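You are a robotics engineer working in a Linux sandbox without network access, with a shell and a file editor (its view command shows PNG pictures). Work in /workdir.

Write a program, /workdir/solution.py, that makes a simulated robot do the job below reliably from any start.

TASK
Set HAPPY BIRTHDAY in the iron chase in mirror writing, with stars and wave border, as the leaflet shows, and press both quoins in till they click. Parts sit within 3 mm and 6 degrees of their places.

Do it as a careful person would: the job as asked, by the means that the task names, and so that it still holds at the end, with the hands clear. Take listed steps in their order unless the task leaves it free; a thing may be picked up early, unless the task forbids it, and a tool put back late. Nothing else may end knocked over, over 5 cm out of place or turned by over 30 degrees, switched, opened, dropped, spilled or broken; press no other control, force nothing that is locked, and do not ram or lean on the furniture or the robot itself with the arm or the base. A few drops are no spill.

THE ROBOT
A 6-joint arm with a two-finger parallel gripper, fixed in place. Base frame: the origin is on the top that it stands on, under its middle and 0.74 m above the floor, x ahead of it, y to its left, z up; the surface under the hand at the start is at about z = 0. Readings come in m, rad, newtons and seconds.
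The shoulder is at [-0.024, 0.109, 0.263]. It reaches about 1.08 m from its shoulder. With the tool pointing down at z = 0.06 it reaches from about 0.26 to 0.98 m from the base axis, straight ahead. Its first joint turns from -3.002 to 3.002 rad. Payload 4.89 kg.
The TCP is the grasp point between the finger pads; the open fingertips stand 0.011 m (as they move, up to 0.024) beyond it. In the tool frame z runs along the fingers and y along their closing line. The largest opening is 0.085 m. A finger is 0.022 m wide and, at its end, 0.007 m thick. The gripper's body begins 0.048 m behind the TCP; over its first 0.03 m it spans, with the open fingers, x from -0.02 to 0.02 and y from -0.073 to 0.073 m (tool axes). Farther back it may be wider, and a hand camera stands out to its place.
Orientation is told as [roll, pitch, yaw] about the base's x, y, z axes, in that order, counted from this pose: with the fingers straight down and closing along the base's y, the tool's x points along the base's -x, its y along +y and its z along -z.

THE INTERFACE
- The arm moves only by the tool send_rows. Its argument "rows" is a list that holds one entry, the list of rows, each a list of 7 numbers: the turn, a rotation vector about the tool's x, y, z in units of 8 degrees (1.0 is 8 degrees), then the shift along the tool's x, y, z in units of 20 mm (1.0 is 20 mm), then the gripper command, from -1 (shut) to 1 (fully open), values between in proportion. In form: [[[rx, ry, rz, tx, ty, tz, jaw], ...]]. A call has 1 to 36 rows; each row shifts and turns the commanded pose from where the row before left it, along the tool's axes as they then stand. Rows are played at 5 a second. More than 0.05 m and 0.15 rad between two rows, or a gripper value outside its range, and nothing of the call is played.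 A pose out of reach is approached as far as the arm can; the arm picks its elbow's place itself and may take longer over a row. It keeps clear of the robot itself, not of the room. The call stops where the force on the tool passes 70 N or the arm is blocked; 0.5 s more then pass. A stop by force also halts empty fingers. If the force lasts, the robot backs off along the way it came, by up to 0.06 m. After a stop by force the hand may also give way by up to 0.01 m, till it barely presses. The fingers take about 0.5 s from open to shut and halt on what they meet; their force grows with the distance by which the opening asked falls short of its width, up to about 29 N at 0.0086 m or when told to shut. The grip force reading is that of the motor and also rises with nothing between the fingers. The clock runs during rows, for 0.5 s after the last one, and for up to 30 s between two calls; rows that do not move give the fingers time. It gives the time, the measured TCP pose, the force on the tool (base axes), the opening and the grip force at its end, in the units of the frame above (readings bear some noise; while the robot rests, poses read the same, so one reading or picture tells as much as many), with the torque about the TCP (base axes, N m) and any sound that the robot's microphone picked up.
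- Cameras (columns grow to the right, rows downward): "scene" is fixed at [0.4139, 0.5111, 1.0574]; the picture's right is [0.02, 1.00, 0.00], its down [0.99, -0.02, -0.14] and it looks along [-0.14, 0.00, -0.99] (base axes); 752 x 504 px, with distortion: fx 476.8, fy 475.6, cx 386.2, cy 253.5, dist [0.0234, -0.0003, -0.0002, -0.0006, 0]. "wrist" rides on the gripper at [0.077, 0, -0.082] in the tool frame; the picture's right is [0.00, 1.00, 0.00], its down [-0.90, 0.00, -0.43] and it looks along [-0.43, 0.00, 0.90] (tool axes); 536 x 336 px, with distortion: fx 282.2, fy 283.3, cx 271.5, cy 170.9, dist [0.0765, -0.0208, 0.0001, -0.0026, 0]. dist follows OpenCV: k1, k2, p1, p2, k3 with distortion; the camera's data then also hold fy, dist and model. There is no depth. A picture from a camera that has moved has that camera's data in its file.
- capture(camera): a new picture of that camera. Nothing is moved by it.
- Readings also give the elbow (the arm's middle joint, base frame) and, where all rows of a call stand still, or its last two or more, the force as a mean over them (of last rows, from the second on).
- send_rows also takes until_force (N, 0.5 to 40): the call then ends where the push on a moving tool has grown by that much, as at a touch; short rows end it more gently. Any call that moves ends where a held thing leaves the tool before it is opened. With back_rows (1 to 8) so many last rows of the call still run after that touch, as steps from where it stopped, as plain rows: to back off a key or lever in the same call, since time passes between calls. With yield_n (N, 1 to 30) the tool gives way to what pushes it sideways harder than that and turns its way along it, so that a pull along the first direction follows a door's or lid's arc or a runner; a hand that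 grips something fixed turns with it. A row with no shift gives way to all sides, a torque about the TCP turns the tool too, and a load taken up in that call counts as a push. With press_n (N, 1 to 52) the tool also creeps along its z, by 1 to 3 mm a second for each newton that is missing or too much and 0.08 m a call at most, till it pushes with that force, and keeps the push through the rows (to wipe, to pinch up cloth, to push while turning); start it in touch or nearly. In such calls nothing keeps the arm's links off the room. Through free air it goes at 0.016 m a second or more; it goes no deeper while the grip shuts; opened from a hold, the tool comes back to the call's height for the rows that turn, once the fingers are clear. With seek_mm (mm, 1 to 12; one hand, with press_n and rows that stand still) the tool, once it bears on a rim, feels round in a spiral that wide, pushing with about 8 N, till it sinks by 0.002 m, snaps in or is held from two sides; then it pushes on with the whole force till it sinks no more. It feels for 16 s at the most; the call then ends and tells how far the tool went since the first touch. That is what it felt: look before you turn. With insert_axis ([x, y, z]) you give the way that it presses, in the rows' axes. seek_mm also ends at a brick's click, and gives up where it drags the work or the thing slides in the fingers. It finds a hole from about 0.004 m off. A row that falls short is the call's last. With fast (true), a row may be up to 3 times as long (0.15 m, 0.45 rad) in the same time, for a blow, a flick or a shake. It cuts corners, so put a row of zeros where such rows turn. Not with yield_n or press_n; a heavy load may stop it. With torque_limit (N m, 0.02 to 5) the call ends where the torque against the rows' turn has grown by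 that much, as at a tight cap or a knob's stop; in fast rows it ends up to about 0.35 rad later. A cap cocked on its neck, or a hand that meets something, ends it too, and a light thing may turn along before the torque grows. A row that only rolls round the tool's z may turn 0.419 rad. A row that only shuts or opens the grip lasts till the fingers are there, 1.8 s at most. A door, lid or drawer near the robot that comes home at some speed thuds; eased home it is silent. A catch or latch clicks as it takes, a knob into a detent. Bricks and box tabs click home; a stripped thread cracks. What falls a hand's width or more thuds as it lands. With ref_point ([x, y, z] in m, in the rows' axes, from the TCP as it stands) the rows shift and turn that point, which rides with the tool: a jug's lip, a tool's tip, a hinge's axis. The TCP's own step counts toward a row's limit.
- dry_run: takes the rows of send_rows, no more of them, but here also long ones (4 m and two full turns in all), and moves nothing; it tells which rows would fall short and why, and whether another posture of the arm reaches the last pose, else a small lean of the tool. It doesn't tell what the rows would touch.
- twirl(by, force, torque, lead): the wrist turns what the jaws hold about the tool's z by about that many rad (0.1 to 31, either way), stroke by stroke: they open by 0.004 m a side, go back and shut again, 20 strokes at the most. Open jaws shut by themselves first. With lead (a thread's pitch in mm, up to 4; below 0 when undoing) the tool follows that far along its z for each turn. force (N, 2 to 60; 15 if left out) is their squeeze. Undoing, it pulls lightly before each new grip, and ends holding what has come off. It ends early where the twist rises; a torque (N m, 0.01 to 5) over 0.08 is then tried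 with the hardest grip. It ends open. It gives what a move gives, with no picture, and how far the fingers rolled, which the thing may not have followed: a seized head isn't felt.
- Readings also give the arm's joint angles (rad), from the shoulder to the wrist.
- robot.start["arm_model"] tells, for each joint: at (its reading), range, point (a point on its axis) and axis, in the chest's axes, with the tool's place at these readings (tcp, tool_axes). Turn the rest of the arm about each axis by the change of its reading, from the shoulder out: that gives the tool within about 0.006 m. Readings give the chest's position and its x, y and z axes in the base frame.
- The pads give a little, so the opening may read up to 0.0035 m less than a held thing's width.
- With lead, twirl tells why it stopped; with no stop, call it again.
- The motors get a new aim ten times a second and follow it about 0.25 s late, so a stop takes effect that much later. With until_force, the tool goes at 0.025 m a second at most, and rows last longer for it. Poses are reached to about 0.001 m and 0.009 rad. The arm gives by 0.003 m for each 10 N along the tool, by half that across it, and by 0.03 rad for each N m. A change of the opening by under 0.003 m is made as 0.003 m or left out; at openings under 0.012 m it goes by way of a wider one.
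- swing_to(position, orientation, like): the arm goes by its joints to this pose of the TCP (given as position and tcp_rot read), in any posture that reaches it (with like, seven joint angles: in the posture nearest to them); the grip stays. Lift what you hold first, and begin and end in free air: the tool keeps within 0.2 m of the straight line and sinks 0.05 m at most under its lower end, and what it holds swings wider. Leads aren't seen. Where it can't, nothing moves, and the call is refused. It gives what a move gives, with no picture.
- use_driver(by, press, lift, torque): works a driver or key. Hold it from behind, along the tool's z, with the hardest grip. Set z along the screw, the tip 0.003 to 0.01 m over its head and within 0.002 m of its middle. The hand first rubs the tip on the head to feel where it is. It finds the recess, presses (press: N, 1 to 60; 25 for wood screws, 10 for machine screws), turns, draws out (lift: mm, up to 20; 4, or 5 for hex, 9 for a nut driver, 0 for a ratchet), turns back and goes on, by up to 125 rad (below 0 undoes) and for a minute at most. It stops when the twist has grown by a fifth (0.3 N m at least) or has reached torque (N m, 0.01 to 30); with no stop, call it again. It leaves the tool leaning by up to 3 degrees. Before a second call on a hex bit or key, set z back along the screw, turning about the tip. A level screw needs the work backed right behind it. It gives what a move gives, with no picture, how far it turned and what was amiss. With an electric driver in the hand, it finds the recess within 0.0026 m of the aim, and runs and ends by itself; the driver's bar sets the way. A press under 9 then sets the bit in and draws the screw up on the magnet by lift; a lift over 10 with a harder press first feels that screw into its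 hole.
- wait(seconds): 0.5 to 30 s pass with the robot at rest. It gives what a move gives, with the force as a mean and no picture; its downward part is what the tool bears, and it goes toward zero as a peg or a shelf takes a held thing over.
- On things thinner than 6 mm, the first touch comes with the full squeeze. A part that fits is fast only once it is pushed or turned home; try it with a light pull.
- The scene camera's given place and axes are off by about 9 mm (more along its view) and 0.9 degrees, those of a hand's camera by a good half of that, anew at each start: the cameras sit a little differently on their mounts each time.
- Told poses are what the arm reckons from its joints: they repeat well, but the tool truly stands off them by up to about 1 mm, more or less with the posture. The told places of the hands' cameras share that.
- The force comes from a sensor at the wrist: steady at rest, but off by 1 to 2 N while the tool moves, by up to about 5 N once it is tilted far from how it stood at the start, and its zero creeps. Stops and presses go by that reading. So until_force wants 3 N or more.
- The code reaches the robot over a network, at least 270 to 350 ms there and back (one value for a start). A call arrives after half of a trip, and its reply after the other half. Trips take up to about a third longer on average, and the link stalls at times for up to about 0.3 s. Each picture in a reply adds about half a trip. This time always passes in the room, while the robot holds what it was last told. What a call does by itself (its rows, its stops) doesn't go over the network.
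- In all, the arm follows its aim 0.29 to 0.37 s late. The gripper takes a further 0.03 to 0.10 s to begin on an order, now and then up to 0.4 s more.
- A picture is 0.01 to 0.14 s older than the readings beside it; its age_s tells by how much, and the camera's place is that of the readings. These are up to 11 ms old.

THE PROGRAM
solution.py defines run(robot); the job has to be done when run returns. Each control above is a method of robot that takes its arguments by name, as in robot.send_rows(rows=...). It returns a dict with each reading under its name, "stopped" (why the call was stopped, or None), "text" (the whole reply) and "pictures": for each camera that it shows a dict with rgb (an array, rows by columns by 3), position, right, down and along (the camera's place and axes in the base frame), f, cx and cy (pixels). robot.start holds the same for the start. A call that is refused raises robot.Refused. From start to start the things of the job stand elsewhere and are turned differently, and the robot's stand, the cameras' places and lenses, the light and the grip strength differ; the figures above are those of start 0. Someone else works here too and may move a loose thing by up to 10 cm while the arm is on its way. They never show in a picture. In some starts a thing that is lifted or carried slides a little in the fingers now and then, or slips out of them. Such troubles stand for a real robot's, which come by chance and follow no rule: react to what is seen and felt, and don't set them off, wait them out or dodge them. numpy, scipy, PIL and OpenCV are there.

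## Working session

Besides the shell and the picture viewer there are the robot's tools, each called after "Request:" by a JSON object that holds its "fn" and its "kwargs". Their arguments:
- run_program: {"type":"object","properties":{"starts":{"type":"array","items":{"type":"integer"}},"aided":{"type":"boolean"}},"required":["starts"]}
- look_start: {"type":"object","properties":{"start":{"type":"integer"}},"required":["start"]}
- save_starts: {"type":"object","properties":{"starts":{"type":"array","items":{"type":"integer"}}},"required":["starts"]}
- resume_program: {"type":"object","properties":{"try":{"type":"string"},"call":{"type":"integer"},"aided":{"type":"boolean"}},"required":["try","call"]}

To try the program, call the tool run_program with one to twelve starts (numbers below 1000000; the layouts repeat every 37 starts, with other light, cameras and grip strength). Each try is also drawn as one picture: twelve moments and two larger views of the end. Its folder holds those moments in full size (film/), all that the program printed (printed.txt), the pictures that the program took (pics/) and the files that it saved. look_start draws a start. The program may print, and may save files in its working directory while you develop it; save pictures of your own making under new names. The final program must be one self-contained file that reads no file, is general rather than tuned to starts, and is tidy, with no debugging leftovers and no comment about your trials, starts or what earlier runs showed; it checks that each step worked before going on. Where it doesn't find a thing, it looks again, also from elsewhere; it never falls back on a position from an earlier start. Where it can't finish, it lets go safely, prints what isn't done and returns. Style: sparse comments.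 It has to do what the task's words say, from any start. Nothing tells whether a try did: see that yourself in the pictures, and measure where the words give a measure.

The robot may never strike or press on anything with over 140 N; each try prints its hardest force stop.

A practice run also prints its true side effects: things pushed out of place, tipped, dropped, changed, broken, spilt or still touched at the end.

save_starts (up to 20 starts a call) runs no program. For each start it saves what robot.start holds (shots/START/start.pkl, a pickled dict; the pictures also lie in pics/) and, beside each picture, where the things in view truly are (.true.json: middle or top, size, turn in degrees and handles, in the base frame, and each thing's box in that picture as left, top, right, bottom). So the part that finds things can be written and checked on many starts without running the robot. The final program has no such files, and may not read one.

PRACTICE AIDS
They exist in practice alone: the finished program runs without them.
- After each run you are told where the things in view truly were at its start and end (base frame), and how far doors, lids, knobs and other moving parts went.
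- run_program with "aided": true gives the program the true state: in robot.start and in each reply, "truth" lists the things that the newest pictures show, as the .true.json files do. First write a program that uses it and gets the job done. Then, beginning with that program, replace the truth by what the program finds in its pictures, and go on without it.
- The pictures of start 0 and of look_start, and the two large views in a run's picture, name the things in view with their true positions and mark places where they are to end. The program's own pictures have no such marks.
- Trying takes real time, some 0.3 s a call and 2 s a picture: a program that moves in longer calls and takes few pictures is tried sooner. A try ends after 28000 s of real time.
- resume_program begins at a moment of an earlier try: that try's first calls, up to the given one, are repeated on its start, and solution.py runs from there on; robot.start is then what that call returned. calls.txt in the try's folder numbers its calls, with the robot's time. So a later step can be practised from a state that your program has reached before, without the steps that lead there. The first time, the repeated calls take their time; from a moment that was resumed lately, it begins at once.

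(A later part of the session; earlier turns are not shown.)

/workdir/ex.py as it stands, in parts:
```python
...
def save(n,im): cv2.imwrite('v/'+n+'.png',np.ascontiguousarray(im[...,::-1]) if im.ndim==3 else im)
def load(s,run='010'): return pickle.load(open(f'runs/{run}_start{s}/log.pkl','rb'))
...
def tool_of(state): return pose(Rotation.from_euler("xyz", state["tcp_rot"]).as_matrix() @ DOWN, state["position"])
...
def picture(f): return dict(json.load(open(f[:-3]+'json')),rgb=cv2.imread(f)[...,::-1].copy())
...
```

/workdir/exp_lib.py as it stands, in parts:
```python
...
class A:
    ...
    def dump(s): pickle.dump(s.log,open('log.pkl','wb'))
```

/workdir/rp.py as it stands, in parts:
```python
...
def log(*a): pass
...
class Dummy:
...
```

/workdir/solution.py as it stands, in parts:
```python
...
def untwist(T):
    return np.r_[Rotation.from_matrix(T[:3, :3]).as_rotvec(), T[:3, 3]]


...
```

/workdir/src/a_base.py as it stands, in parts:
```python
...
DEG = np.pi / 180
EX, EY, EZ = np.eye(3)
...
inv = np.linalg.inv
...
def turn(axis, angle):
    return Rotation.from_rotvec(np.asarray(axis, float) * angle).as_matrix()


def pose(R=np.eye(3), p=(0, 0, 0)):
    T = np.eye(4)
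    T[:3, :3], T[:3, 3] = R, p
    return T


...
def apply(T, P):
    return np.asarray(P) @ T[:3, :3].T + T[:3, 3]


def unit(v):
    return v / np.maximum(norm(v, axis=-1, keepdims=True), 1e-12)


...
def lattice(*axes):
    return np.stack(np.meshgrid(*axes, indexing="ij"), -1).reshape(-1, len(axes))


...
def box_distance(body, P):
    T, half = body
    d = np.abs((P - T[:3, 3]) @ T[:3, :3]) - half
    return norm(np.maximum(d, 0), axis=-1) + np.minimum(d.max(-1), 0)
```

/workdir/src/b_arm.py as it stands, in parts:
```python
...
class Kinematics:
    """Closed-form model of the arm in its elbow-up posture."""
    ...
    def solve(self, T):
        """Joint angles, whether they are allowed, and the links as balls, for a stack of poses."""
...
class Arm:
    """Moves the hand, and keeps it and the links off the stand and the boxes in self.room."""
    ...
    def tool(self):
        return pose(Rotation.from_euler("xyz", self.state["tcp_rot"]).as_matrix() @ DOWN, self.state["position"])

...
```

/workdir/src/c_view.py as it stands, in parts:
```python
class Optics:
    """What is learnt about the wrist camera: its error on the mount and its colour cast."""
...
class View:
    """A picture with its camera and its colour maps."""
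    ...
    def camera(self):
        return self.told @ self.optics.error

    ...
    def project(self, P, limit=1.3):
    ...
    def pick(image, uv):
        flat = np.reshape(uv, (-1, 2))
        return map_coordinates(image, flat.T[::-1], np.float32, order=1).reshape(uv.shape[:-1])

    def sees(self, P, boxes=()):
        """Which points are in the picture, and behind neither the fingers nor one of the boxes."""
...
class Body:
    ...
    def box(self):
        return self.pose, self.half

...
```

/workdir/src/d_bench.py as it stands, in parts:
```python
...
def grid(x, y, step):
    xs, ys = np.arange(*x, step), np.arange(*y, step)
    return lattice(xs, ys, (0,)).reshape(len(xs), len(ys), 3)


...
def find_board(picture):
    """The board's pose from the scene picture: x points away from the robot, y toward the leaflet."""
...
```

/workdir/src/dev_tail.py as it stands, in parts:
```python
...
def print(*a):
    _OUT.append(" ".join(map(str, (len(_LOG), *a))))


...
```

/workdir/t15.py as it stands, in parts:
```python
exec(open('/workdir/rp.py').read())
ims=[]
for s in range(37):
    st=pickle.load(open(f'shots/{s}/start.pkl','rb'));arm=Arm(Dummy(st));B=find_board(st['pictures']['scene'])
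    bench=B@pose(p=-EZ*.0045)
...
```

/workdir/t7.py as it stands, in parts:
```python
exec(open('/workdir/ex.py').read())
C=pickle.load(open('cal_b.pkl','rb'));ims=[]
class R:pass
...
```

View /workdir/v/a.png

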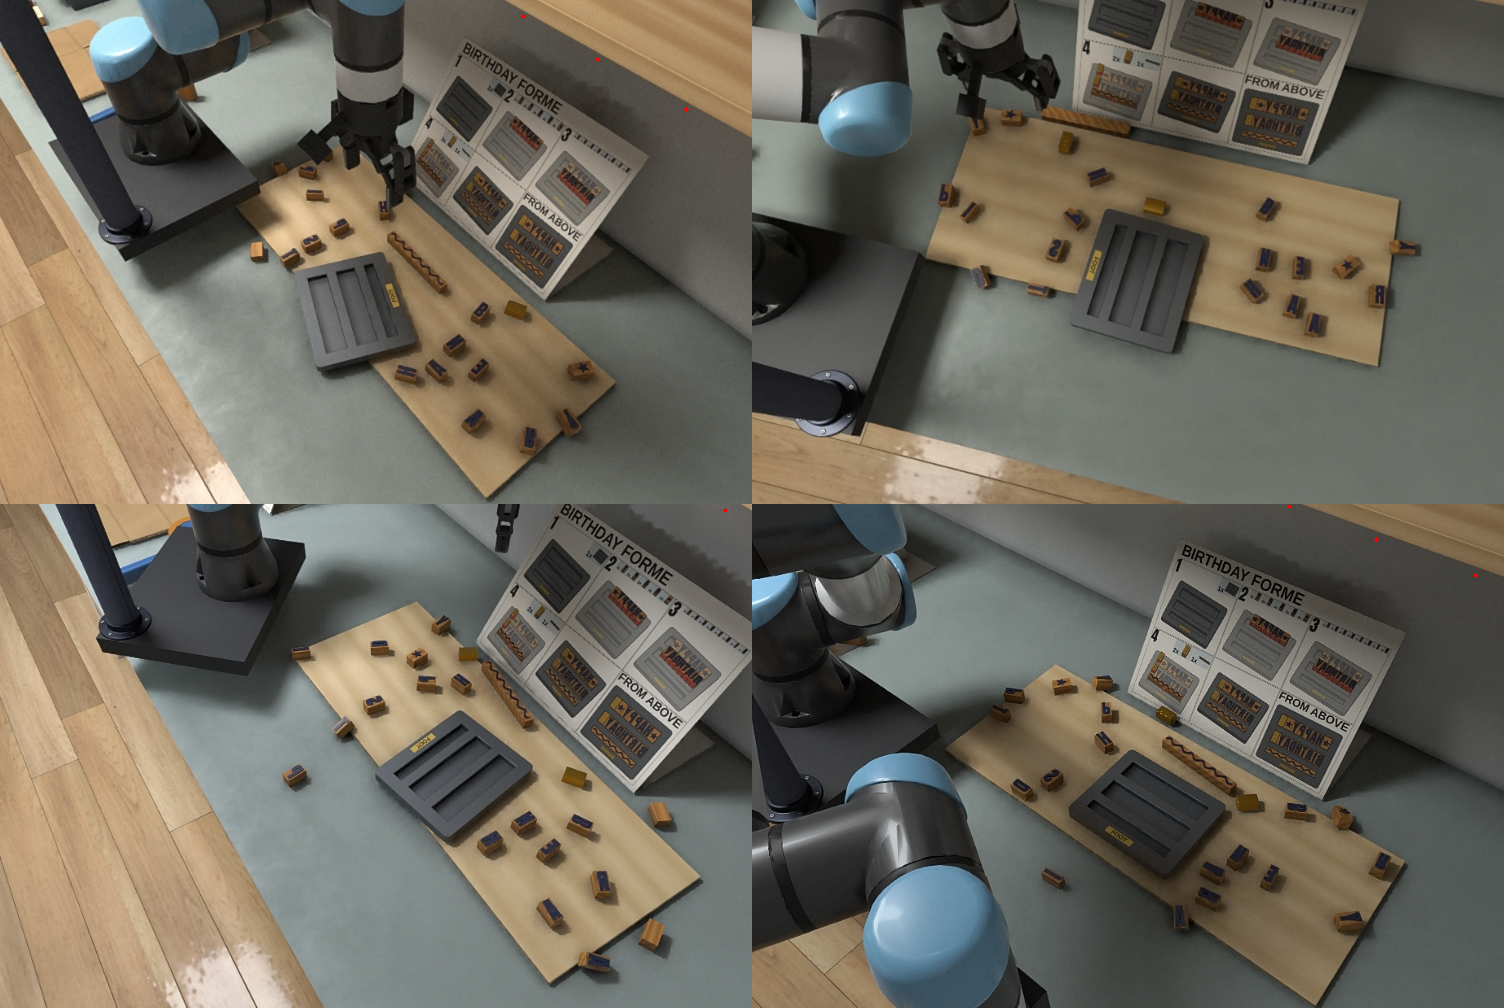

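```bash
cd /workdir; cat > t16.py <<'EOF'
exec(open('/workdir/rp.py').read())
ims=[];out={}
for s in range(37):
    st=pickle.load(open(f'shots/{s}/start.pkl','rb'));B=find_board(st['pictures']['scene'])
    bench=B@pose(p=-EZ*.0045);v=View(st['pictures']['scene'],Optics());out[s]=bench
    c=apply(inv(bench),v.camera[:3,3])
    P=apply(bench,grid((-.9,.7),(0,.4),.002)+EZ*.54);seen=v.sees(P)
    if seen[:,60:].mean()>.01:
        im=np.dstack([v.pick(v.rgb[...,k],v.project(P)) for k in range(3)])*seen[...,None]
        im=np.ascontiguousarray(im.transpose(1,0,2)[::-1].astype(np.uint8));cv2.putText(im,f'{s} {(c*1e3).round()}',(5,20),0,.6,(255,255,255),1);im[200-36,::10]=(255,0,0)
        ims.append(im)
    print(s,(c*1e3).round(),round(seen[:,60:].mean(),2),end='; ')
pickle.dump(out,open('benches.pkl','wb'))
ims=ims[:14]
while len(ims)%2: ims.append(ims[0]*0)
save('a',np.vstack([np.hstack(ims[i:i+2]) for i in range(0,len(ims),2)]))
EOF
export OMP_NUM_THREADS=1; time python3 t16.py
```

```text
0 [ 100. -236. 1057.] 0.08; 1 [-457. -535.  760.] 0.0; 2 [ 473. -400.  869.] 0.04; 3 [ 441. -326.  906.] 0.04; 4 [-642. -580.  666.] 0.0; 5 [ 418. -460.  877.] 0.02; 6 [  55. -395. 1030.] 0.0; 7 [-499. -561.  774.] 0.0; 8 [ 464. -440.  831.] 0.01; 9 [-624. -605.  708.] 0.0; 10 [-518. -545.  717.] 0.0; 11 [ -21. -243. 1055.] 0.0; 12 [ 103. -243. 1066.] 0.04; 13 [ 114. -297. 1096.] 0.02; 14 [ 474. -519.  826.] 0.0; 15 [ 495. -469.  879.] 0.0; 16 [ 486. -509.  787.] 0.0; 17 [ 393. -396. 1308.] 0.2; 18 [ 372. -520.  868.] 0.01; 19 [ 511. -371.  828.] 0.04; 20 [ 354. -272. 1005.] 0.02; 21 [ 266. -247. 1021.] 0.05; 22 [ 396. -550.  916.] 0.01; 23 [ 171. -282. 1052.] 0.04; 24 [ 479. -581.  760.] 0.0; 25 [-571. -544.  650.] 0.0; 26 [ 453. -427.  910.] 0.0; 27 [ 139. -240.  543.] 0.0; 28 [ 409.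 -464.  886.] 0.03; 29 [-481. -544.  790.] 0.0; 30 [ 430. -411.  894.] 0.02; 31 [-550. -509.  732.] 0.0; 32 [ 487. -614.  707.] 0.0; 33 [ 495. -575.  834.] 0.0; 34 [ 444. -420.  874.] 0.0; 35 [ 442. -448.  857.] 0.04; 36 [ 528. -526.  798.] 0.0; 
real	0m41.130s
user	0m40.473s
sys	0m0.648s
```

View /workdir/v/a.png

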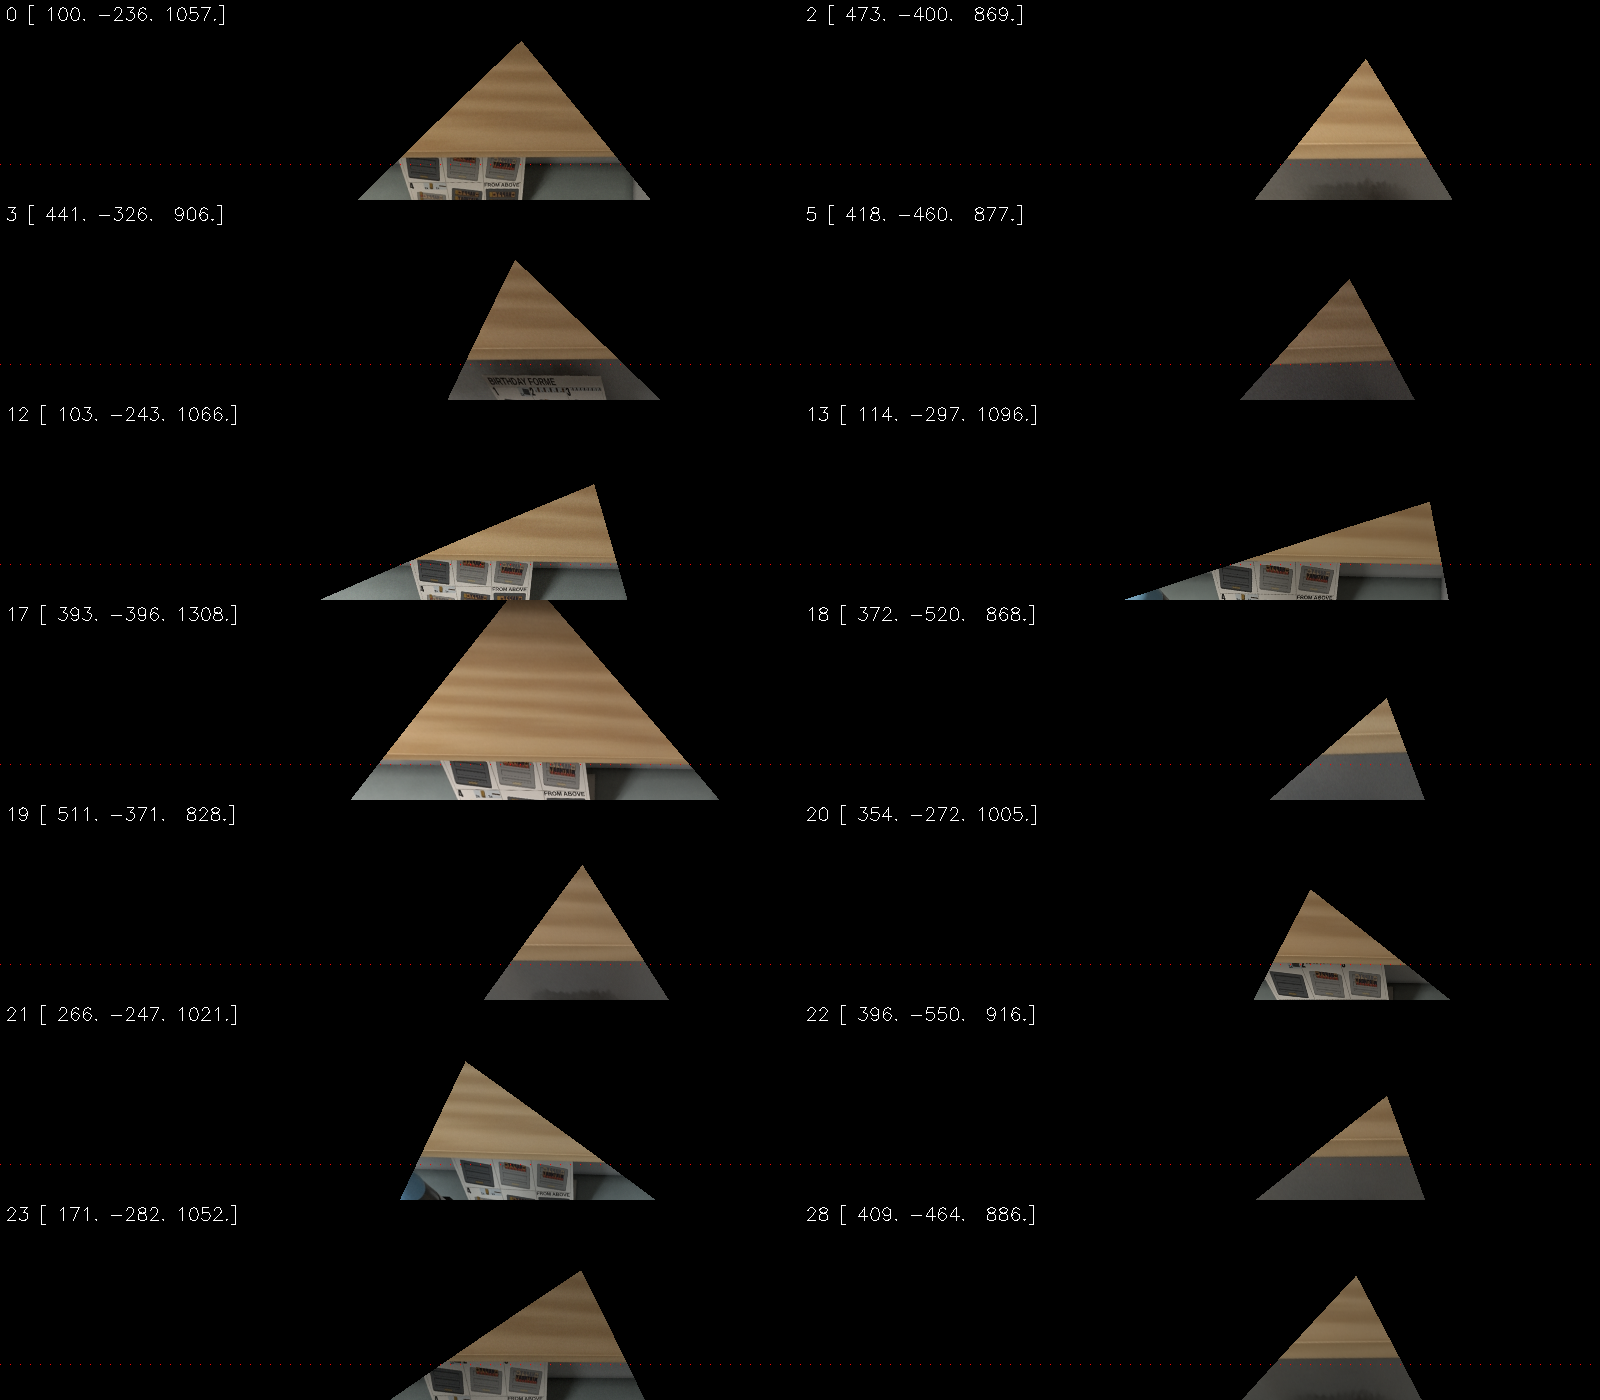

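```bash
cd /workdir; cat > t17.py <<'EOF'
exec(open('/workdir/rp.py').read())
benches=pickle.load(open('benches.pkl','rb'))
def caps(m,T):
    z=T[:3,2];wrist=T[:3,3]-m.hand*z-m.origin;q=m.solve(T[None])[0][0]
    ahead=np.array([np.cos(q[0]),np.sin(q[0]),0]);side=np.cross(EZ,ahead);neck=unit(np.cross(side,z))
    kn=wrist+m.neck*neck-m.offset*side;el=m.upper*(ahead*np.sin(q[1])+EZ*np.cos(q[1]))
    C=dict(upper=(.138*side,.138*side+el*.4/.425,.05),elbow=(el+.027*side,el+.147*side,.055),fore=(el+.007*side,kn+.007*side,.038),w1=(kn-.013*side,kn+.127*side,.04),w2=(wrist-.01*neck,wrist+.11*neck,.04),w3=(wrist-.04*z,wrist+.06*z,.04))
    return {k:(np.linspace(a,b,40)+m.origin,r) for k,(a,b,r) in C.items()}
def rep(m,T,bench):
    sh=box((-2,.08,.54),(1,.5,.56),bench);o={}
    for k,(P,r) in caps(m,T).items():
        d=box_distance(sh,P)-r
        if d.min()<.06:o[k]=(round(d.min()*1e3),(apply(inv(bench),P[d.argmin()])*1e3).round().tolist())
    return o
for s in (1,4,6,15,21,27,28,29,31,32,33,35):
    st=pickle.load(open(f'shots/{s}/start.pkl','rb'));arm=Arm(Dummy(st));print(s,rep(arm.model,arm.tool,benches[s]))
print(arm.model.__dict__)
cal=pickle.load(open('cal_b.pkl','rb'));print(type(cal),[type(x) for x in list(cal.values())[0]])
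for f in sorted(glob.glob('runs/0*/log.pkl')):
    try: d=pickle.load(open(f,'rb'))
    except Exception as e: print(f,e);continue
    print(f,[type(x).__name__ for x in d] if isinstance(d,tuple) else type(d))
EOF
export OMP_NUM_THREADS=1; time python3 t17.py; grep -il "blocked" runs/*/printed.txt runs/*/out.txt runs/*/calls.txt
```

```text
1 {'w1': (29, [-349.0, 78.0, 471.0]), 'w2': (29, [-282.0, 165.0, 471.0]), 'w3': (-11, [-288.0, 158.0, 511.0])}
4 {'w2': (24, [-146.0, 28.0, 596.0]), 'w3': (17, [-155.0, 23.0, 560.0])}
6 {'w2': (19, [-204.0, 31.0, 507.0]), 'w3': (13, [-213.0, 27.0, 542.0])}
15 {'fore': (24, [-277.0, 33.0, 500.0]), 'w1': (27, [-262.0, 82.0, 473.0]), 'w2': (27, [-233.0, 226.0, 473.0]), 'w3': (-13, [-240.0, 220.0, 513.0])}
21 {'w1': (39, [-225.0, 15.0, 496.0]), 'w2': (13, [-121.0, 51.0, 496.0]), 'w3': (-8, [-131.0, 48.0, 536.0])}
27 {'w1': (50, [-144.0, -10.0, 550.0]), 'w2': (15, [-40.0, 25.0, 550.0]), 'w3': (18, [-49.0, 22.0, 559.0])}
28 {'w2': (29, [-460.0, 75.0, 471.0]), 'w3': (-9, [-466.0, 67.0, 511.0])}
29 {'w2': (31, [-4.0, 11.0, 577.0]), 'w3': (33, [-13.0, 7.0, 558.0])}
31 {'w2': (33, [-316.0, 14.0, 511.0]), 'w3': (33, [-324.0, 7.0, 551.0])}
32 {'w1': (52, [-222.0, -8.0, 512.0]), 'w2': (15, [-120.0, 33.0, 512.0]), 'w3': (10, [-129.0, 30.0, 552.0])}
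33 {'fore': (21, [-314.0, 43.0, 494.0]), 'w1': (28, [-309.0, 82.0, 472.0]), 'w2': (28, [-329.0, 234.0, 472.0]), 'w3': (-12, [-335.0, 226.0, 512.0])}
35 {'w2': (28, [-343.0, 87.0, 472.0]), 'w3': (-12, [-350.0, 80.0, 512.0])}
{'origin': array([0.06 , 0.   , 0.263]), 'upper': np.float64(0.42500695544368894), 'fore': np.float64(0.39200573349121715), 'offset': np.float64(0.13401925), 'neck': np.float64(0.0999842410432509), 'hand': np.float64(0.2420357), 'limits': array([[-2.867,  2.867],
       [-1.558,  1.855],
       [ 0.285,  2.762],
       [-1.052,  4.665],
       [ 0.433,  2.667],
       [-2.994,  2.994]])}
<class 'dict'> [<class 'numpy.ndarray'>, <class 'numpy.ndarray'>, <class 'numpy.ndarray'>, <class 'numpy.float32'>, <class 'numpy.float32'>, <class 'numpy.float32'>]
runs/005_start0/log.pkl <class 'list'>
runs/006_start0/log.pkl <class 'list'>
runs/007_start1/log.pkl ['dict', 'ndarray', 'list']
runs/007_start15/log.pkl ['dict', 'ndarray', 'list']
runs/007_start2/log.pkl ['dict', 'ndarray', 'list']
runs/007_start22/log.pkl ['dict', 'ndarray', 'list']
runs/007_start25/log.pkl ['dict', 'ndarray', 'list']
runs/007_start31/log.pkl ['dict', 'ndarray', 'list']
runs/007_start36/log.pkl ['dict', 'ndarray', 'list']
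runs/007_start4/log.pkl ['dict', 'ndarray', 'list']
runs/007_start5/log.pkl ['dict', 'ndarray', 'list']
runs/007_start6/log.pkl ['dict', 'ndarray', 'list']
runs/007_start8/log.pkl ['dict', 'ndarray', 'list']
runs/007_start9/log.pkl ['dict', 'ndarray', 'list']
runs/010_start2/log.pkl ['dict', 'ndarray', 'list']
runs/010_start22/log.pkl ['dict', 'ndarray', 'list']
runs/010_start25/log.pkl ['dict', 'ndarray', 'list']
runs/010_start31/log.pkl ['dict', 'ndarray', 'list']
runs/010_start4/log.pkl ['dict', 'ndarray', 'list']
runs/010_start5/log.pkl ['dict', 'ndarray', 'list']
runs/010_start6/log.pkl ['dict', 'ndarray', 'list']
runs/010_start8/log.pkl ['dict', 'ndarray', 'list']
runs/007_start15/printed.txt
runs/007_start2/printed.txt
runs/007_start22/printed.txt
runs/007_start6/printed.txt
runs/007_start8/printed.txt
runs/010_start6/printed.txt
runs/010_start8/printed.txt
real	0m1.440s
user	0m0.737s
sys	0m0.455s
```

```bash
cd /workdir; cat > t18.py <<'EOF'
exec(open('/workdir/t17.py').read().split("for s in (1,4")[0].replace("wrist-.04*z,wrist+.06*z","wrist-.02*z,wrist+.06*z"))
cal=pickle.load(open('cal_b.pkl','rb'))
for run,S in (('007',(15,2,22,6,8)),('010',(6,8))):
  for s in S:
    st,B,log=load(s,run);m=Kinematics(st);bench=cal[s][1]@pose(p=-EZ*.0045) if s in cal else benches[s]
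    if s in cal and cal[s][1][2,3]>.006: bench=cal[s][2]@pose(p=-EZ*.0045)
    for e in log:
        for a in e:
            if isinstance(a,dict) and a.get('stopped') and 'block' in a['stopped']:
                print(run,s,s in cal,a['stopped'][:60],np.round(a['force']),rep(m,tool_of(a),bench))
print(cal[6])
EOF
export OMP_NUM_THREADS=1; time python3 t18.py; grep -h -i "blocked" runs/010*/printed.txt runs/007*/printed.txt | cut -c1-260 | head -20
```

```text
(array([[-0.001,  1.   , -0.   ,  0.31 ],
       [-1.   , -0.001,  0.   , -0.561],
       [ 0.   ,  0.   ,  1.   ,  0.005],
       [ 0.   ,  0.   ,  0.   ,  1.   ]]), array([[-0.999, -0.051, -0.018,  0.211],
       [ 0.051, -0.999, -0.004, -0.536],
       [-0.018, -0.005,  1.   ,  0.017],
       [ 0.   ,  0.   ,  0.   ,  1.   ]]), array([[ 1.   , -0.004,  0.001,  0.001],
       [ 0.004,  1.   ,  0.001, -0.002],
       [-0.001, -0.001,  1.   ,  0.007],
       [ 0.   ,  0.   ,  0.   ,  1.   ]]), np.float32(0.019795157), np.float32(0.49118465), np.float32(0.071416214))
trouble stopped in row 4: the arm was blocked; the commanded pose is now the measured one survey
trouble stopped in row 6: the arm was blocked (upper arm on something outside); the commanded pose is now the measured one survey
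trouble stopped in row 13: the arm was blocked; the commanded pose is now the measured one top letter b block@0.378,-0.713
trouble stopped in row 10: the arm was blocked; the commanded pose is now the measured one top letter p block@0.468,-0.556
trouble stopped in row 9: the arm was blocked (upper arm on something outside); the commanded pose is now the measured one side letter p block@0.468,-0.556
trouble stopped in row 4: the arm was blocked (upper arm on something outside); the commanded pose is now the measured one survey
trouble stopped in row 2: the arm was blocked (upper arm on something outside); the commanded pose is now the measured one survey
trouble stopped in row 3: the arm was blocked; the commanded pose is now the measured one survey
trouble stopped in row 2: the arm was blocked (upper arm on something outside); the commanded pose is now the measured one survey
trouble stopped in row 2: the arm was blocked (upper arm on something outside); the commanded pose is now the measured one survey
trouble stopped in row 4: the arm was blocked (upper arm on something outside); the commanded pose is now the measured one top letter y block
trouble stopped in row 3: the arm was blocked (upper arm on something outside); the commanded pose is now the measured one obl letter y block
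trouble stopped in row 8: the arm was blocked; the commanded pose is now the measured one top star block
trouble stopped in row 4: the arm was blocked (upper arm on something outside); the commanded pose is now the measured one q
trouble stopped in row 3: the arm was blocked; the commanded pose is now the measured one q
trouble stopped in row 5: the arm was blocked (upper arm on something outside); the commanded pose is now the measured one survey
trouble stopped in row 3: the arm was blocked; the commanded pose is now the measured one survey
trouble stopped in row 3: the arm was blocked (upper arm on something outside); the commanded pose is now the measured one survey
trouble stopped in row 4: the arm was blocked; the commanded pose is now the measured one survey
trouble stopped in row 5: the arm was blocked (upper arm on something outside); the commanded pose is now the measured one top letter h block
real	0m0.637s
user	0m0.543s
sys	0m0.092s
```

```bash
cd /workdir; grep -n -B3 -A8 "trouble" runs/010_start6/solution.py | head -60; python3 - <<'EOF'
import pickle
st,B,log=pickle.load(open('/workdir/runs/010_start6/log.pkl','rb'))
print([(e[0],[type(x).__name__ for x in e[1:]]) for e in log][:6]); print({e[0] for e in log})
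EOF
```

```text
361-        i=cost.argmin()
362-        if cost[i]>100:print('no view',tag);return
363-        try:arm.travel(c[i],jaw=.085)
364:        except Trouble as e:print('trouble',e,tag);return
365-        return snap(tag)
366-    def ray(p,uv,z):
367-        K=np.array([[p['f'],0,p['cx']],[0,p['fy'],p['cy']],[0,0,1]])
368-        x=cv2.undistortPoints(np.array(uv,float).reshape(-1,1,2),K,np.array(p['dist']))[:,0]
369-        T=camT(p);d=np.c_[x,np.ones(len(x))]@T[:3,:3].T;return T[:3,3]+d*((z-T[2,3])/d[:,2:])
370-    def brass(p):
371-        im=np.log(cv2.GaussianBlur(p['rgb'],(0,0),1.2).astype(float)+4)
372-        n,lab,stt,cen=cv2.connectedComponentsWithStats((im[...,1]-im[...,2]>1.15).astype(np.uint8))
[('survey', ['dict', 'dict', 'list']), ('survey', ['dict', 'dict', 'list']), ('survey', ['dict', 'dict', 'list']), ('survey', ['dict', 'dict', 'list']), ('survey', ['dict', 'dict', 'list']), ('survey', ['dict', 'dict', 'list'])]
{'cal', 'quoin0 0', 'pre letter p block@0.285,-0.41', 'pre letter d block@0.154,-0.291', 'quoin1 270', 'pre letter p block@0.274,-0.194', 'top letter h block@0.234,-0.716', 'top letter a block@0.225,-0.782', 'quoin1 180', 'survey', 'pre star block@0.44,-0.256', 'top letter y block@0.366,-0.942', 'quoin1 0', 'top letter d block@0.154,-0.291', 'pre letter y block@0.414,-0.201', 'pre letter i block@0.255,-0.241', 'top letter r block@0.273,-0.911', 'pre letter h block@0.234,-0.716', 'pre star block@0.31,-0.856', 'top star block@0.44,-0.256', 'pre letter a block@0.203,-0.819', 'quoin0 top', 'top letter a block@0.203,-0.819', 'top letter t block@0.156,-0.386', 'top letter p block@0.274,-0.194', 'top letter i block@0.255,-0.241', 'quoin0 180', 'quoin0 90', 'pre letter h block@0.367,-0.428', 'top letter p block@0.285,-0.41', 'quoin1 top', 'top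 letter h block@0.367,-0.428', 'pre letter b block@0.378,-0.713', 'quoin0 270', 'top letter y block@0.414,-0.201', 'pre letter a block@0.225,-0.782', 'quoin1 90', 'top star block@0.31,-0.856', 'pre letter t block@0.156,-0.386'}
```

```bash
cd /workdir; grep -n -E "RADII|links|shelf|0\.54|\.072|\.07," runs/010_start6/solution.py | cut -c1-220; grep -n -B2 -A2 trouble runs/010_start6/printed.txt | cut -c1-200; grep -n -B2 -A2 trouble runs/010_start8/printed.txt | cut -c1-200;  grep -n -A3 trouble runs/007_start15/printed.txt | cut -c1-200 | head -20
```

```text
109:    RADII = np.array([50] * 7 + [46] * 4 + [58] * 3 + [62] * 4) * MM
125:        """Joint angles, whether they are allowed, and the links as balls, for a stack of poses."""
144:        links = [wrist, wrist - 0.02 * z, wrist + 0.05 * neck]
145:        links += [knuckle + s * side for s in (self.offset, 0.09, 0.04, -0.01)]
146:        links += [knuckle + s * (elbow - knuckle) for s in (0.15, 0.35, 0.55, 0.75, 0.88, 1)]
147:        links += [elbow + 0.07 * side] + [s * elbow + 0.145 * side for s in (0.55, 0.7, 0.85, 1)]
148:        return q, allowed, np.stack(links, 1) + self.origin
156:    """Moves the hand, and keeps it and the links off the stand and the boxes in self.room."""
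218:        """The least gap of hand, load and links to their surroundings for each pose; -1 out of reach."""
220:        _, allowed, links = self.model.solve(poses)
225:        poses, links = poses[allowed], links[allowed]
227:        P, radius = np.concatenate([hand, links], 1), np.r_[balls[:, 3], self.model.RADII]
236:        own = norm(hand[:, -1:] - links[:, 4:], axis=-1) - balls[-1, 3] - self.model.RADII[4:]
1:trouble stopped in row 4: the arm was blocked; the commanded pose is now the measured one survey
2:trouble stopped in row 6: the arm was blocked (upper arm on something outside); the commanded pose is now the measured one survey
3:trouble stopped in row 13: the arm was blocked; the commanded pose is now the measured one top letter b block@0.378,-0.713
4-54 pictures 2 quoins
1:trouble stopped in row 10: the arm was blocked; the commanded pose is now the measured one top letter p block@0.468,-0.556
2:trouble stopped in row 9: the arm was blocked (upper arm on something outside); the commanded pose is now the measured one side letter p block@0.468,-0.556
3-51 pictures 1 quoins
2:trouble stopped in row 4: the arm was blocked (upper arm on something outside); the commanded pose is now the measured one survey
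3:trouble stopped in row 2: the arm was blocked (upper arm on something outside); the commanded pose is now the measured one survey
4:trouble stopped in row 3: the arm was blocked; the commanded pose is now the measured one survey
5:trouble stopped in row 2: the arm was blocked (upper arm on something outside); the commanded pose is now the measured one survey
6:trouble stopped in row 2: the arm was blocked (upper arm on something outside); the commanded pose is now the measured one survey
7:trouble stopped in row 4: the arm was blocked (upper arm on something outside); the commanded pose is now the measured one top letter y block
8:trouble stopped in row 3: the arm was blocked (upper arm on something outside); the commanded pose is now the measured one obl letter y block
9:trouble stopped in row 8: the arm was blocked; the commanded pose is now the measured one top star block
10:trouble stopped in row 4: the arm was blocked (upper arm on something outside); the commanded pose is now the measured one q
11:trouble stopped in row 3: the arm was blocked; the commanded pose is now the measured one q
```

```bash
cd /workdir; grep -n -A8 "def room" runs/010_start6/solution.py | cut -c1-200; grep -n "room" runs/010_start6/solution.py | cut -c1-200; python3 - <<'EOF'
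exec(open('/workdir/t17.py').read().split("for s in (1,4")[0].replace("wrist-.04*z,wrist+.06*z","wrist-.02*z,wrist+.06*z"))
cal=pickle.load(open('cal_b.pkl','rb'))
for s in (2,6,8,22):
    st,B,log=load(s);m=Kinematics(st);bench=cal[s][0]@pose(p=-EZ*.0045);print(s,untwist(inv(cal[s][0])@B)*1e3 if B.shape==(4,4) else B)
    for t,a,*_ in log:
        o=rep(m,tool_of(a),bench);o={k:v for k,v in o.items() if v[0]<40 and k in('upper','elbow','fore')}
        if o:print('   ',t[:20],o)
EOF
```

```text
337:def room(B):
338-    B=B@pose(p=(0,0,-.009))
339-    return [box((-.28,0,-.02),(.24,.1,.31),B@pose(turn(EX,-LEAFLET_LEAN),(0,.166,0))),box((-2,.06,.535),(1,.5,1.2),B),box((-2,.39,0),(1,.6,1),B),box((.62,-1,0),(.8,1,1),B)]
340-
341-def run(robot):
342-    arm=Arm(robot);log=[]
343-    B,_=find_board(robot.start['pictures']['scene']);arm.room=room(B)
344-    mount=inv(arm.tool)@camT(robot.start['pictures']['wrist'])
345-    truth={}
156:    """Moves the hand, and keeps it and the links off the stand and the boxes in self.room."""
166:        self.room = []
230:        for T, half in [*self.STAND, *self.room, *boxes]:
337:def room(B):
343:    B,_=find_board(robot.start['pictures']['scene']);arm.room=room(B)
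2 [ 0.001  0.     0.49  -6.452 -4.993  4.5  ]
    top letter b block@0 {'elbow': (33, [-183.0, 30.0, 468.0])}
6 [ -0.      0.      0.608 -26.521  11.582   4.5  ]
8 [-0.    -0.002 -0.388 16.214  5.181  4.5  ]
22 [ -0.     -0.002  -0.161  -0.89  -12.819   4.5  ]
```

```bash
cd /workdir; for s in 6 8; do echo "== $s"; awk '{ if ($4!="capture" && prev!="capture" && NR>1) print p2 " | " $0; prev=$4; p2=$0}' runs/010_start$s/calls.txt | head -12; done; head -3 runs/010_start6/calls.txt
cp solution.py /tmp/solution_dev_013.py
cat > solution.py <<'EOF'
def run(robot):
    s = robot.start
    print({k: s[k] for k in ("position", "tcp_rot", "force", "joint angles", "elbow", "stopped") if k in s})
    robot.capture(camera="scene")
EOF
```

```text
== 6
27 38.9 s send_rows | 28 41.0 s send_rows
28 41.0 s send_rows | 29 43.7 s send_rows
89 150.9 s send_rows | 90 154.1 s send_rows
== 8
101 167.6 s send_rows | 102 171.1 s send_rows
102 171.1 s send_rows | 103 175.2 s send_rows
1 3.7 s send_rows
2 4.1 s capture
3 6.5 s send_rows
```

Request:
{"fn": "resume_program", "kwargs": {"try": "010_start6", "call": 28, "aided": true}}

```text
start 6: the program ran to its end; ended at 42 s after 1 calls; force stops 0; side effects: none; picture: runs/014_start6/film.png
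truly, at the start (base frame, m): iron chase middle [0.21, -0.535, 0.017], turned 177.0 degrees; star block middle [0.44, -0.256, 0.021], turned -170.0 degrees; letter h block middle [0.367, -0.428, 0.021], turned -144.0 degrees; letter a block middle [0.225, -0.782, 0.021], turned -96.0 degrees; letter p block middle [0.274, -0.194, 0.021], turned 99.0 degrees; letter p block middle [0.285, -0.41, 0.021], turned 148.0 degrees; letter y block middle [0.366, -0.942, 0.017], turned 11.0 degrees; star block middle [0.31, -0.856, 0.021], turned -128.0 degrees; letter b block middle [0.378, -0.713, 0.021], turned 69.0 degrees; letter i block middle [0.255, -0.241, 0.021], turned -112.0 degrees; letter r block middle [0.273, -0.911, 0.021], turned -85.0 degrees; letter t block middle [0.156, -0.386, 0.012], turned -178.0 degrees; letter h block middle [0.234, -0.716, 0.021], turned -40.0 degrees; letter d block middle [0.154, -0.291, 0.017], turned 123.0 degrees; letter a block middle [0.203, -0.819, 0.021], turned -92.0 degrees; letter y block middle [0.414, -0.201, 0.021], turned -58.0 degrees
truly, at the end (base frame, m): iron chase middle [0.21, -0.535, 0.017], turned 177.0 degrees; star block middle [0.44, -0.256, 0.021], turned -170.0 degrees; letter h block middle [0.367, -0.428, 0.021], turned -144.0 degrees; letter a block middle [0.225, -0.782, 0.021], turned -96.0 degrees; letter p block middle [0.274, -0.194, 0.021], turned 99.0 degrees; letter p block middle [0.285, -0.41, 0.021], turned 148.0 degrees; letter y block middle [0.366, -0.942, 0.017], turned 11.0 degrees; star block middle [0.31, -0.856, 0.021], turned -128.0 degrees; letter b block middle [0.378, -0.713, 0.021], turned 69.0 degrees; letter i block middle [0.255, -0.241, 0.021], turned -112.0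 degrees; letter r block middle [0.273, -0.911, 0.021], turned -85.0 degrees; letter t block middle [0.156, -0.386, 0.012], turned -178.0 degrees; letter h block middle [0.234, -0.716, 0.021], turned -40.0 degrees; letter d block middle [0.154, -0.291, 0.017], turned 123.0 degrees; letter a block middle [0.203, -0.819, 0.021], turned -92.0 degrees; letter y block middle [0.414, -0.201, 0.021], turned -58.0 degrees
{'position': [0.4311, -0.6339, 0.1962], 'tcp_rot': [-0.002, 0.428, 1.023], 'force': [-2.0, -0.4, 1.1], 'joint angles': [-1.108, 0.637, 0.0, 1.506, 2.381, 1.93, -2.175], 'elbow': [0.1789, -0.2228, 0.6052], 'stopped': 'stopped in row 6: the arm was blocked (upper arm on something outside); the commanded pose is now the measured one'}
```

Request:
{"fn": "resume_program", "kwargs": {"try": "010_start8", "call": 102, "aided": true}}

```text
start 8: the program ran to its end; ended at 172 s after 1 calls; force stops 0; side effects: none; picture: runs/015_start8/film.png
truly, at the start (base frame, m): iron chase middle [0.275, -0.56, 0.019], turned -90.0 degrees; star block middle [0.45, -0.325, 0.021], turned -160.0 degrees; letter h block middle [0.45, -0.475, 0.021], turned 175.0 degrees; letter a block middle [0.238, -0.843, 0.021], turned -75.0 degrees; letter p block middle [0.276, -0.235, 0.021], turned 20.0 degrees; letter p block middle [0.468, -0.556, 0.01], turned -3.0 degrees; letter y block middle [0.289, -0.924, 0.021], turned 94.0 degrees; star block middle [0.353, -0.781, 0.021], turned 26.0 degrees; letter b block middle [0.406, -0.771, 0.021], turned 39.0 degrees; letter i block middle [0.146, -0.317, 0.006], turned 0.0 degrees; letter r block middle [0.342, -0.906, 0.021], turned 83.0 degrees; letter t block middle [0.053, -0.549, 0.012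], turned 47.0 degrees; letter h block middle [0.239, -0.781, 0.021], turned -36.0 degrees; letter d block middle [0.301, -0.305, 0.021], turned 7.0 degrees; letter a block middle [0.103, -0.715, 0.012], turned 150.0 degrees; letter y block middle [0.401, -0.208, 0.021], turned 62.0 degrees
truly, at the end (base frame, m): iron chase middle [0.275, -0.56, 0.019], turned -90.0 degrees; star block middle [0.45, -0.325, 0.021], turned -160.0 degrees; letter h block middle [0.45, -0.475, 0.021], turned 175.0 degrees; letter a block middle [0.238, -0.843, 0.021], turned -75.0 degrees; letter p block middle [0.276, -0.235, 0.021], turned 20.0 degrees; letter p block middle [0.468, -0.556, 0.01], turned -3.0 degrees; letter y block middle [0.289, -0.924, 0.021], turned 94.0 degrees; star block middle [0.353, -0.781, 0.021], turned 26.0 degrees; letter b block middle [0.406, -0.771, 0.021], turned 39.0 degrees; letter i block middle [0.146, -0.317, 0.006], turned 0.0 degrees; letter r block middle [0.342, -0.906, 0.021], turned 83.0 degrees; letter t block middle [0.053, -0.549, 0.012], turned 47.0 degrees; letter h block middle [0.239, -0.781, 0.021], turned -36.0 degrees; letter d block middle [0.301, -0.305, 0.021], turned 7.0 degrees; letter a block middle [0.103, -0.715, 0.012], turned 150.0 degrees; letter y block middle [0.401, -0.208, 0.021], turned 62.0 degrees
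{'position': [0.4437, -0.5566, 0.0918], 'tcp_rot': [-0.009, 0.201, -1.965], 'force': [0.3, -0.7, -0.1], 'joint angles': [-1.215, 0.723, 0.0, 1.497, 2.068, 1.442, 0.74], 'elbow': [0.1652, -0.2609, 0.5821], 'stopped': 'stopped in row 9: the arm was blocked (upper arm on something outside); the commanded pose is now the measured one'}
```

```bash
cd /workdir; cp /tmp/solution_dev_013.py solution.py; python3 - <<'EOF'
exec(open('/workdir/t17.py').read().split("for s in (1,4")[0].replace("wrist-.04*z,wrist+.06*z","wrist-.02*z,wrist+.06*z").replace("<.06","<.1"))
cal=pickle.load(open('cal_b.pkl','rb'))
for s,a in ((6,{'position': [0.4311, -0.6339, 0.1962], 'tcp_rot': [-0.002, 0.428, 1.023]}),(8,{'position': [0.4437, -0.5566, 0.0918], 'tcp_rot': [-0.009, 0.201, -1.965]})):
    st,B,log=load(s);m=Kinematics(st);bench=cal[s][0]@pose(p=-EZ*.0045);T=tool_of(a)
    print(s,rep(m,T,bench),m.solve(T[None])[0],apply(inv(bench),m.origin))
    for k,(P,r) in caps(m,T).items(): print(k,apply(inv(bench),P[[0,-1]]).ravel())
EOF
ls runs/014_start6/* runs/015_start8/pics
```

```text
6 {'upper': (54, [-409.0, -21.0, 585.0]), 'elbow': (43, [-400.0, -7.0, 605.0]), 'fore': (99, [-141.0, -34.0, 463.0]), 'w2': (81, [-4.0, 177.0, 419.0]), 'w3': (65, [-20.0, 177.0, 435.0])} [[-1.108  0.636  1.507  2.383  1.929 -2.175]] [-0.56  -0.251  0.263]
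upper [-0.622 -0.127  0.263 -0.409 -0.021  0.585]
elbow [-0.346 -0.114  0.605 -0.4   -0.007  0.605]
fore [-0.338 -0.132  0.605 -0.043  0.015  0.393]
w1 [-0.034 -0.003  0.393 -0.096  0.123  0.393]
w2 [-0.004  0.177  0.419 -0.108  0.125  0.39 ]
w3 [-0.02   0.177  0.435  0.009  0.16   0.362]
8 {'upper': (59, [-360.0, -29.0, 563.0]), 'elbow': (42, [-347.0, -15.0, 582.0])} [[-1.214  0.724  1.497  2.067  1.441  0.74 ]] [-0.56  -0.251  0.263]
upper [-0.608 -0.121  0.263 -0.36  -0.029  0.563]
elbow [-0.305 -0.127  0.582 -0.347 -0.015  0.582]
fore [-0.299 -0.146  0.582 -0.006 -0.037  0.344]
w1 [ 0.001 -0.056  0.344 -0.048  0.075  0.344]
w2 [ 0.052  0.12   0.327 -0.06   0.078  0.346]
w3 [0.046 0.115 0.349 0.031 0.12  0.27 ]
runs/014_start6/calls.txt
runs/014_start6/film.png
runs/014_start6/printed.txt
runs/014_start6/solution.py

runs/014_start6/film:
00_0s.png
01_6s.png
02_12s.png
03_12s.png
04_17s.png
05_23s.png
06_28s.png
07_34s.png
08_39s.png
09_39s.png
10_41s.png
11_42s.png

runs/014_start6/pics:
037_scene.json
037_scene.png

runs/015_start8/pics:
129_scene.json
129_scene.png
```

```bash
cd /workdir; python3 - <<'EOF'
exec(open('/workdir/t17.py').read().split("for s in (1,4")[0].replace("wrist-.04*z,wrist+.06*z","wrist-.02*z,wrist+.06*z").replace("<.06","<.1"))
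cal=pickle.load(open('cal_b.pkl','rb'));ims=[]
for s,a,f in ((6,{'position': [0.4311, -0.6339, 0.1962], 'tcp_rot': [-0.002, 0.428, 1.023]},'runs/014_start6/pics/037_scene.png'),(8,{'position': [0.4437, -0.5566, 0.0918], 'tcp_rot': [-0.009, 0.201, -1.965]},'runs/015_start8/pics/129_scene.png')):
    st,B,log=load(s);m=Kinematics(st);bench=cal[s][0]@pose(p=-EZ*.0045);T=tool_of(a)
    v=View(picture(f),Optics());im=v.rgb.copy()
    for k,(P,r) in caps(m,T).items():
        for p in P[::13]:
            d=apply(inv(v.camera),p)[2];cv2.circle(im,tuple(v.project(p,3).astype(int)),int(r/d*v.focal[0]),(0,255,0),1)
    for u in v.project(apply(bench,lattice(np.arange(-1.2,.7,.05),(.08,),(.56,))),3): cv2.circle(im,tuple(u.astype(int)),2,(255,0,0),-1)
    ims.append(im)
f=[cv2.resize(cv2.imread(x)[...,::-1],(752,504)) for x in (sorted(glob.glob('runs/014_start6/film/*'))[-1],sorted(glob.glob('runs/015_start8/film/*'))[-1])]
save('a',np.vstack([np.hstack(ims),np.hstack(f)]))
EOF
```

```text
(no output)
```

View /workdir/v/a.png

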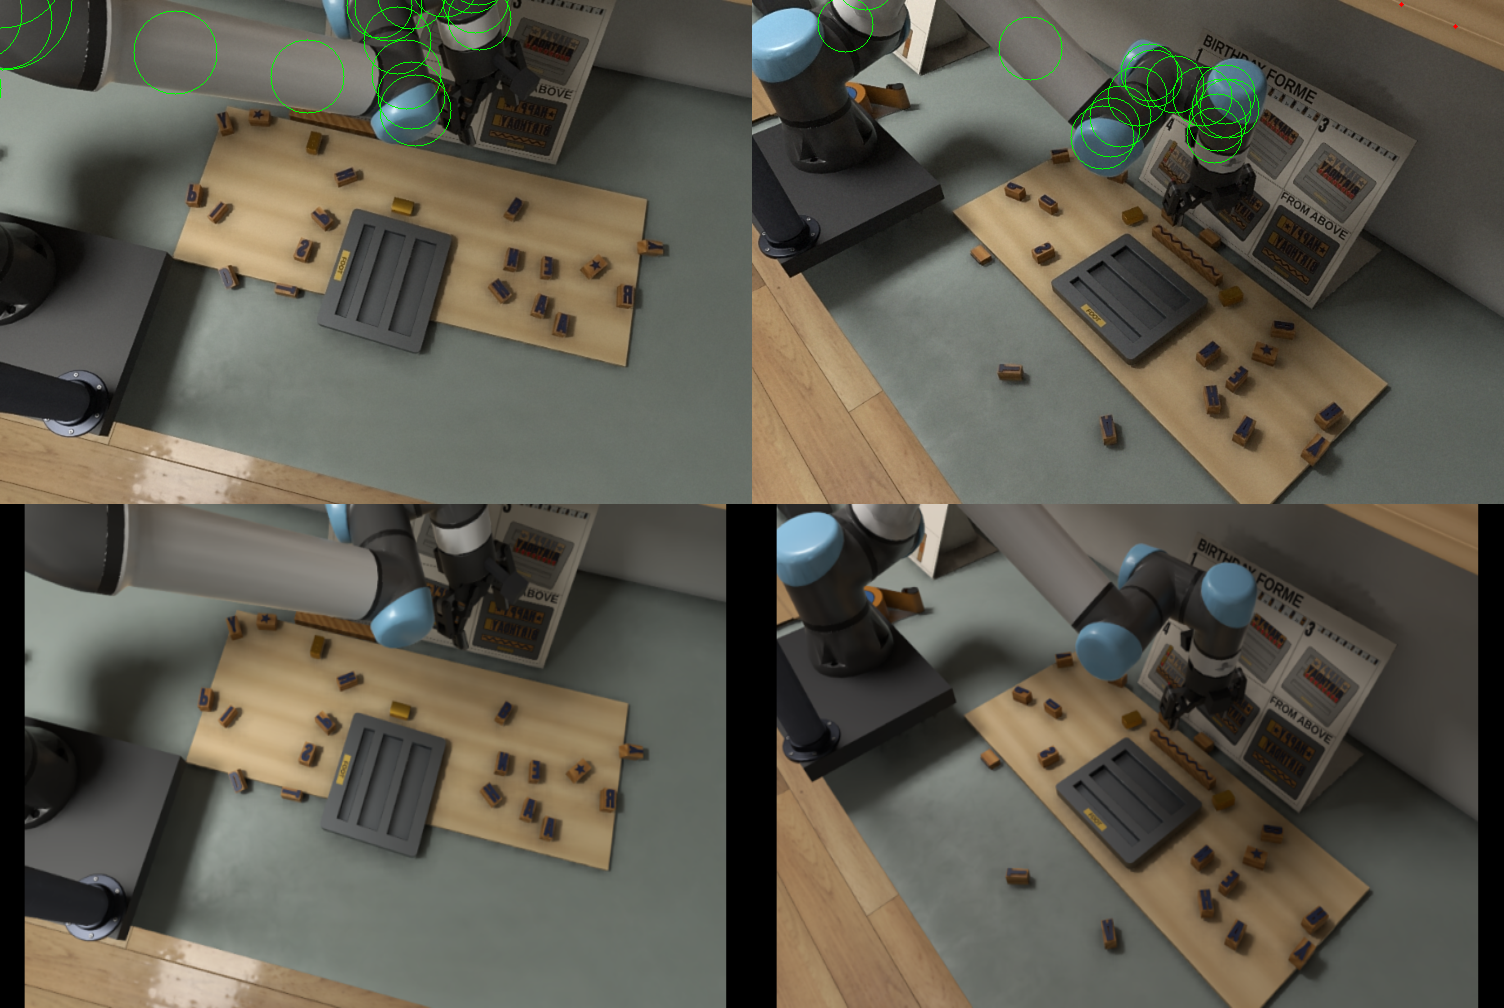

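```bash
cd /workdir; python3 - <<'EOF'
exec(open('/workdir/t17.py').read().split("for s in (1,4")[0])
res=[]
for s in range(37):
    st=pickle.load(open(f'shots/{s}/start.pkl','rb'));arm=Arm(Dummy(st));v=View(st['pictures']['scene'],Optics())
    _,_,L=arm.model.solve(arm.tool[None]);u=v.project(L[0,-1],3);w=v.project(apply(benches[s],[-.65,.25,.05]),3)
    res.append((s,u.round(),v.sees(L[0,-1:])[0],v.sees(apply(benches[s],[[-.65,.25,.05]]))[0],v.sees(apply(benches[s],[[-.8,.25,.05]]))[0]))
print([r[0] for r in res if r[2]],[r[0] for r in res if r[3]],[r[0] for r in res if r[4]])
ims=[]
for s in [r[0] for r in res if r[2]][:2]+[r[0] for r in res if r[4]][:4]:
    st=pickle.load(open(f'shots/{s}/start.pkl','rb'));arm=Arm(Dummy(st));v=View(st['pictures']['scene'],Optics());im=v.rgb.copy()
    q,_,L=arm.model.solve(arm.tool[None]);side=np.array([-np.sin(q[0,0]),np.cos(q[0,0]),0]);el=L[0,-1]-.17*side
    for sd,c in((.138,(0,255,0)),(.205,(255,255,0)),(.225,(255,0,0))):
      for e in (el,arm.model.origin):
        for a in np.arange(0,360,10)*DEG: cv2.circle(im,tuple(v.project(e+sd*side+.06*turn(side,a)@EZ,3).astype(int)),1,c,-1)
    for u in v.project(apply(benches[s],lattice(np.arange(-1,-.35,.1),np.arange(0,.41,.1),(0,))),3): cv2.circle(im,tuple(u.astype(int)),2,(255,0,255),-1)
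    cv2.putText(im,str(s),(5,490),0,.7,(255,255,255),2);ims.append(im[:400,:520])
while len(ims)%3: ims.append(ims[0]*0)
save('a',np.vstack([np.hstack(ims[i:i+3]) for i in range(0,len(ims),3)]))
EOF
```

```text
[] [2, 3, 5, 6, 8, 11, 14, 16, 18, 19, 22, 24, 27, 28, 30, 32, 33, 35, 36] [2, 5, 8, 16, 18, 19, 22, 24, 28, 32, 35]
```

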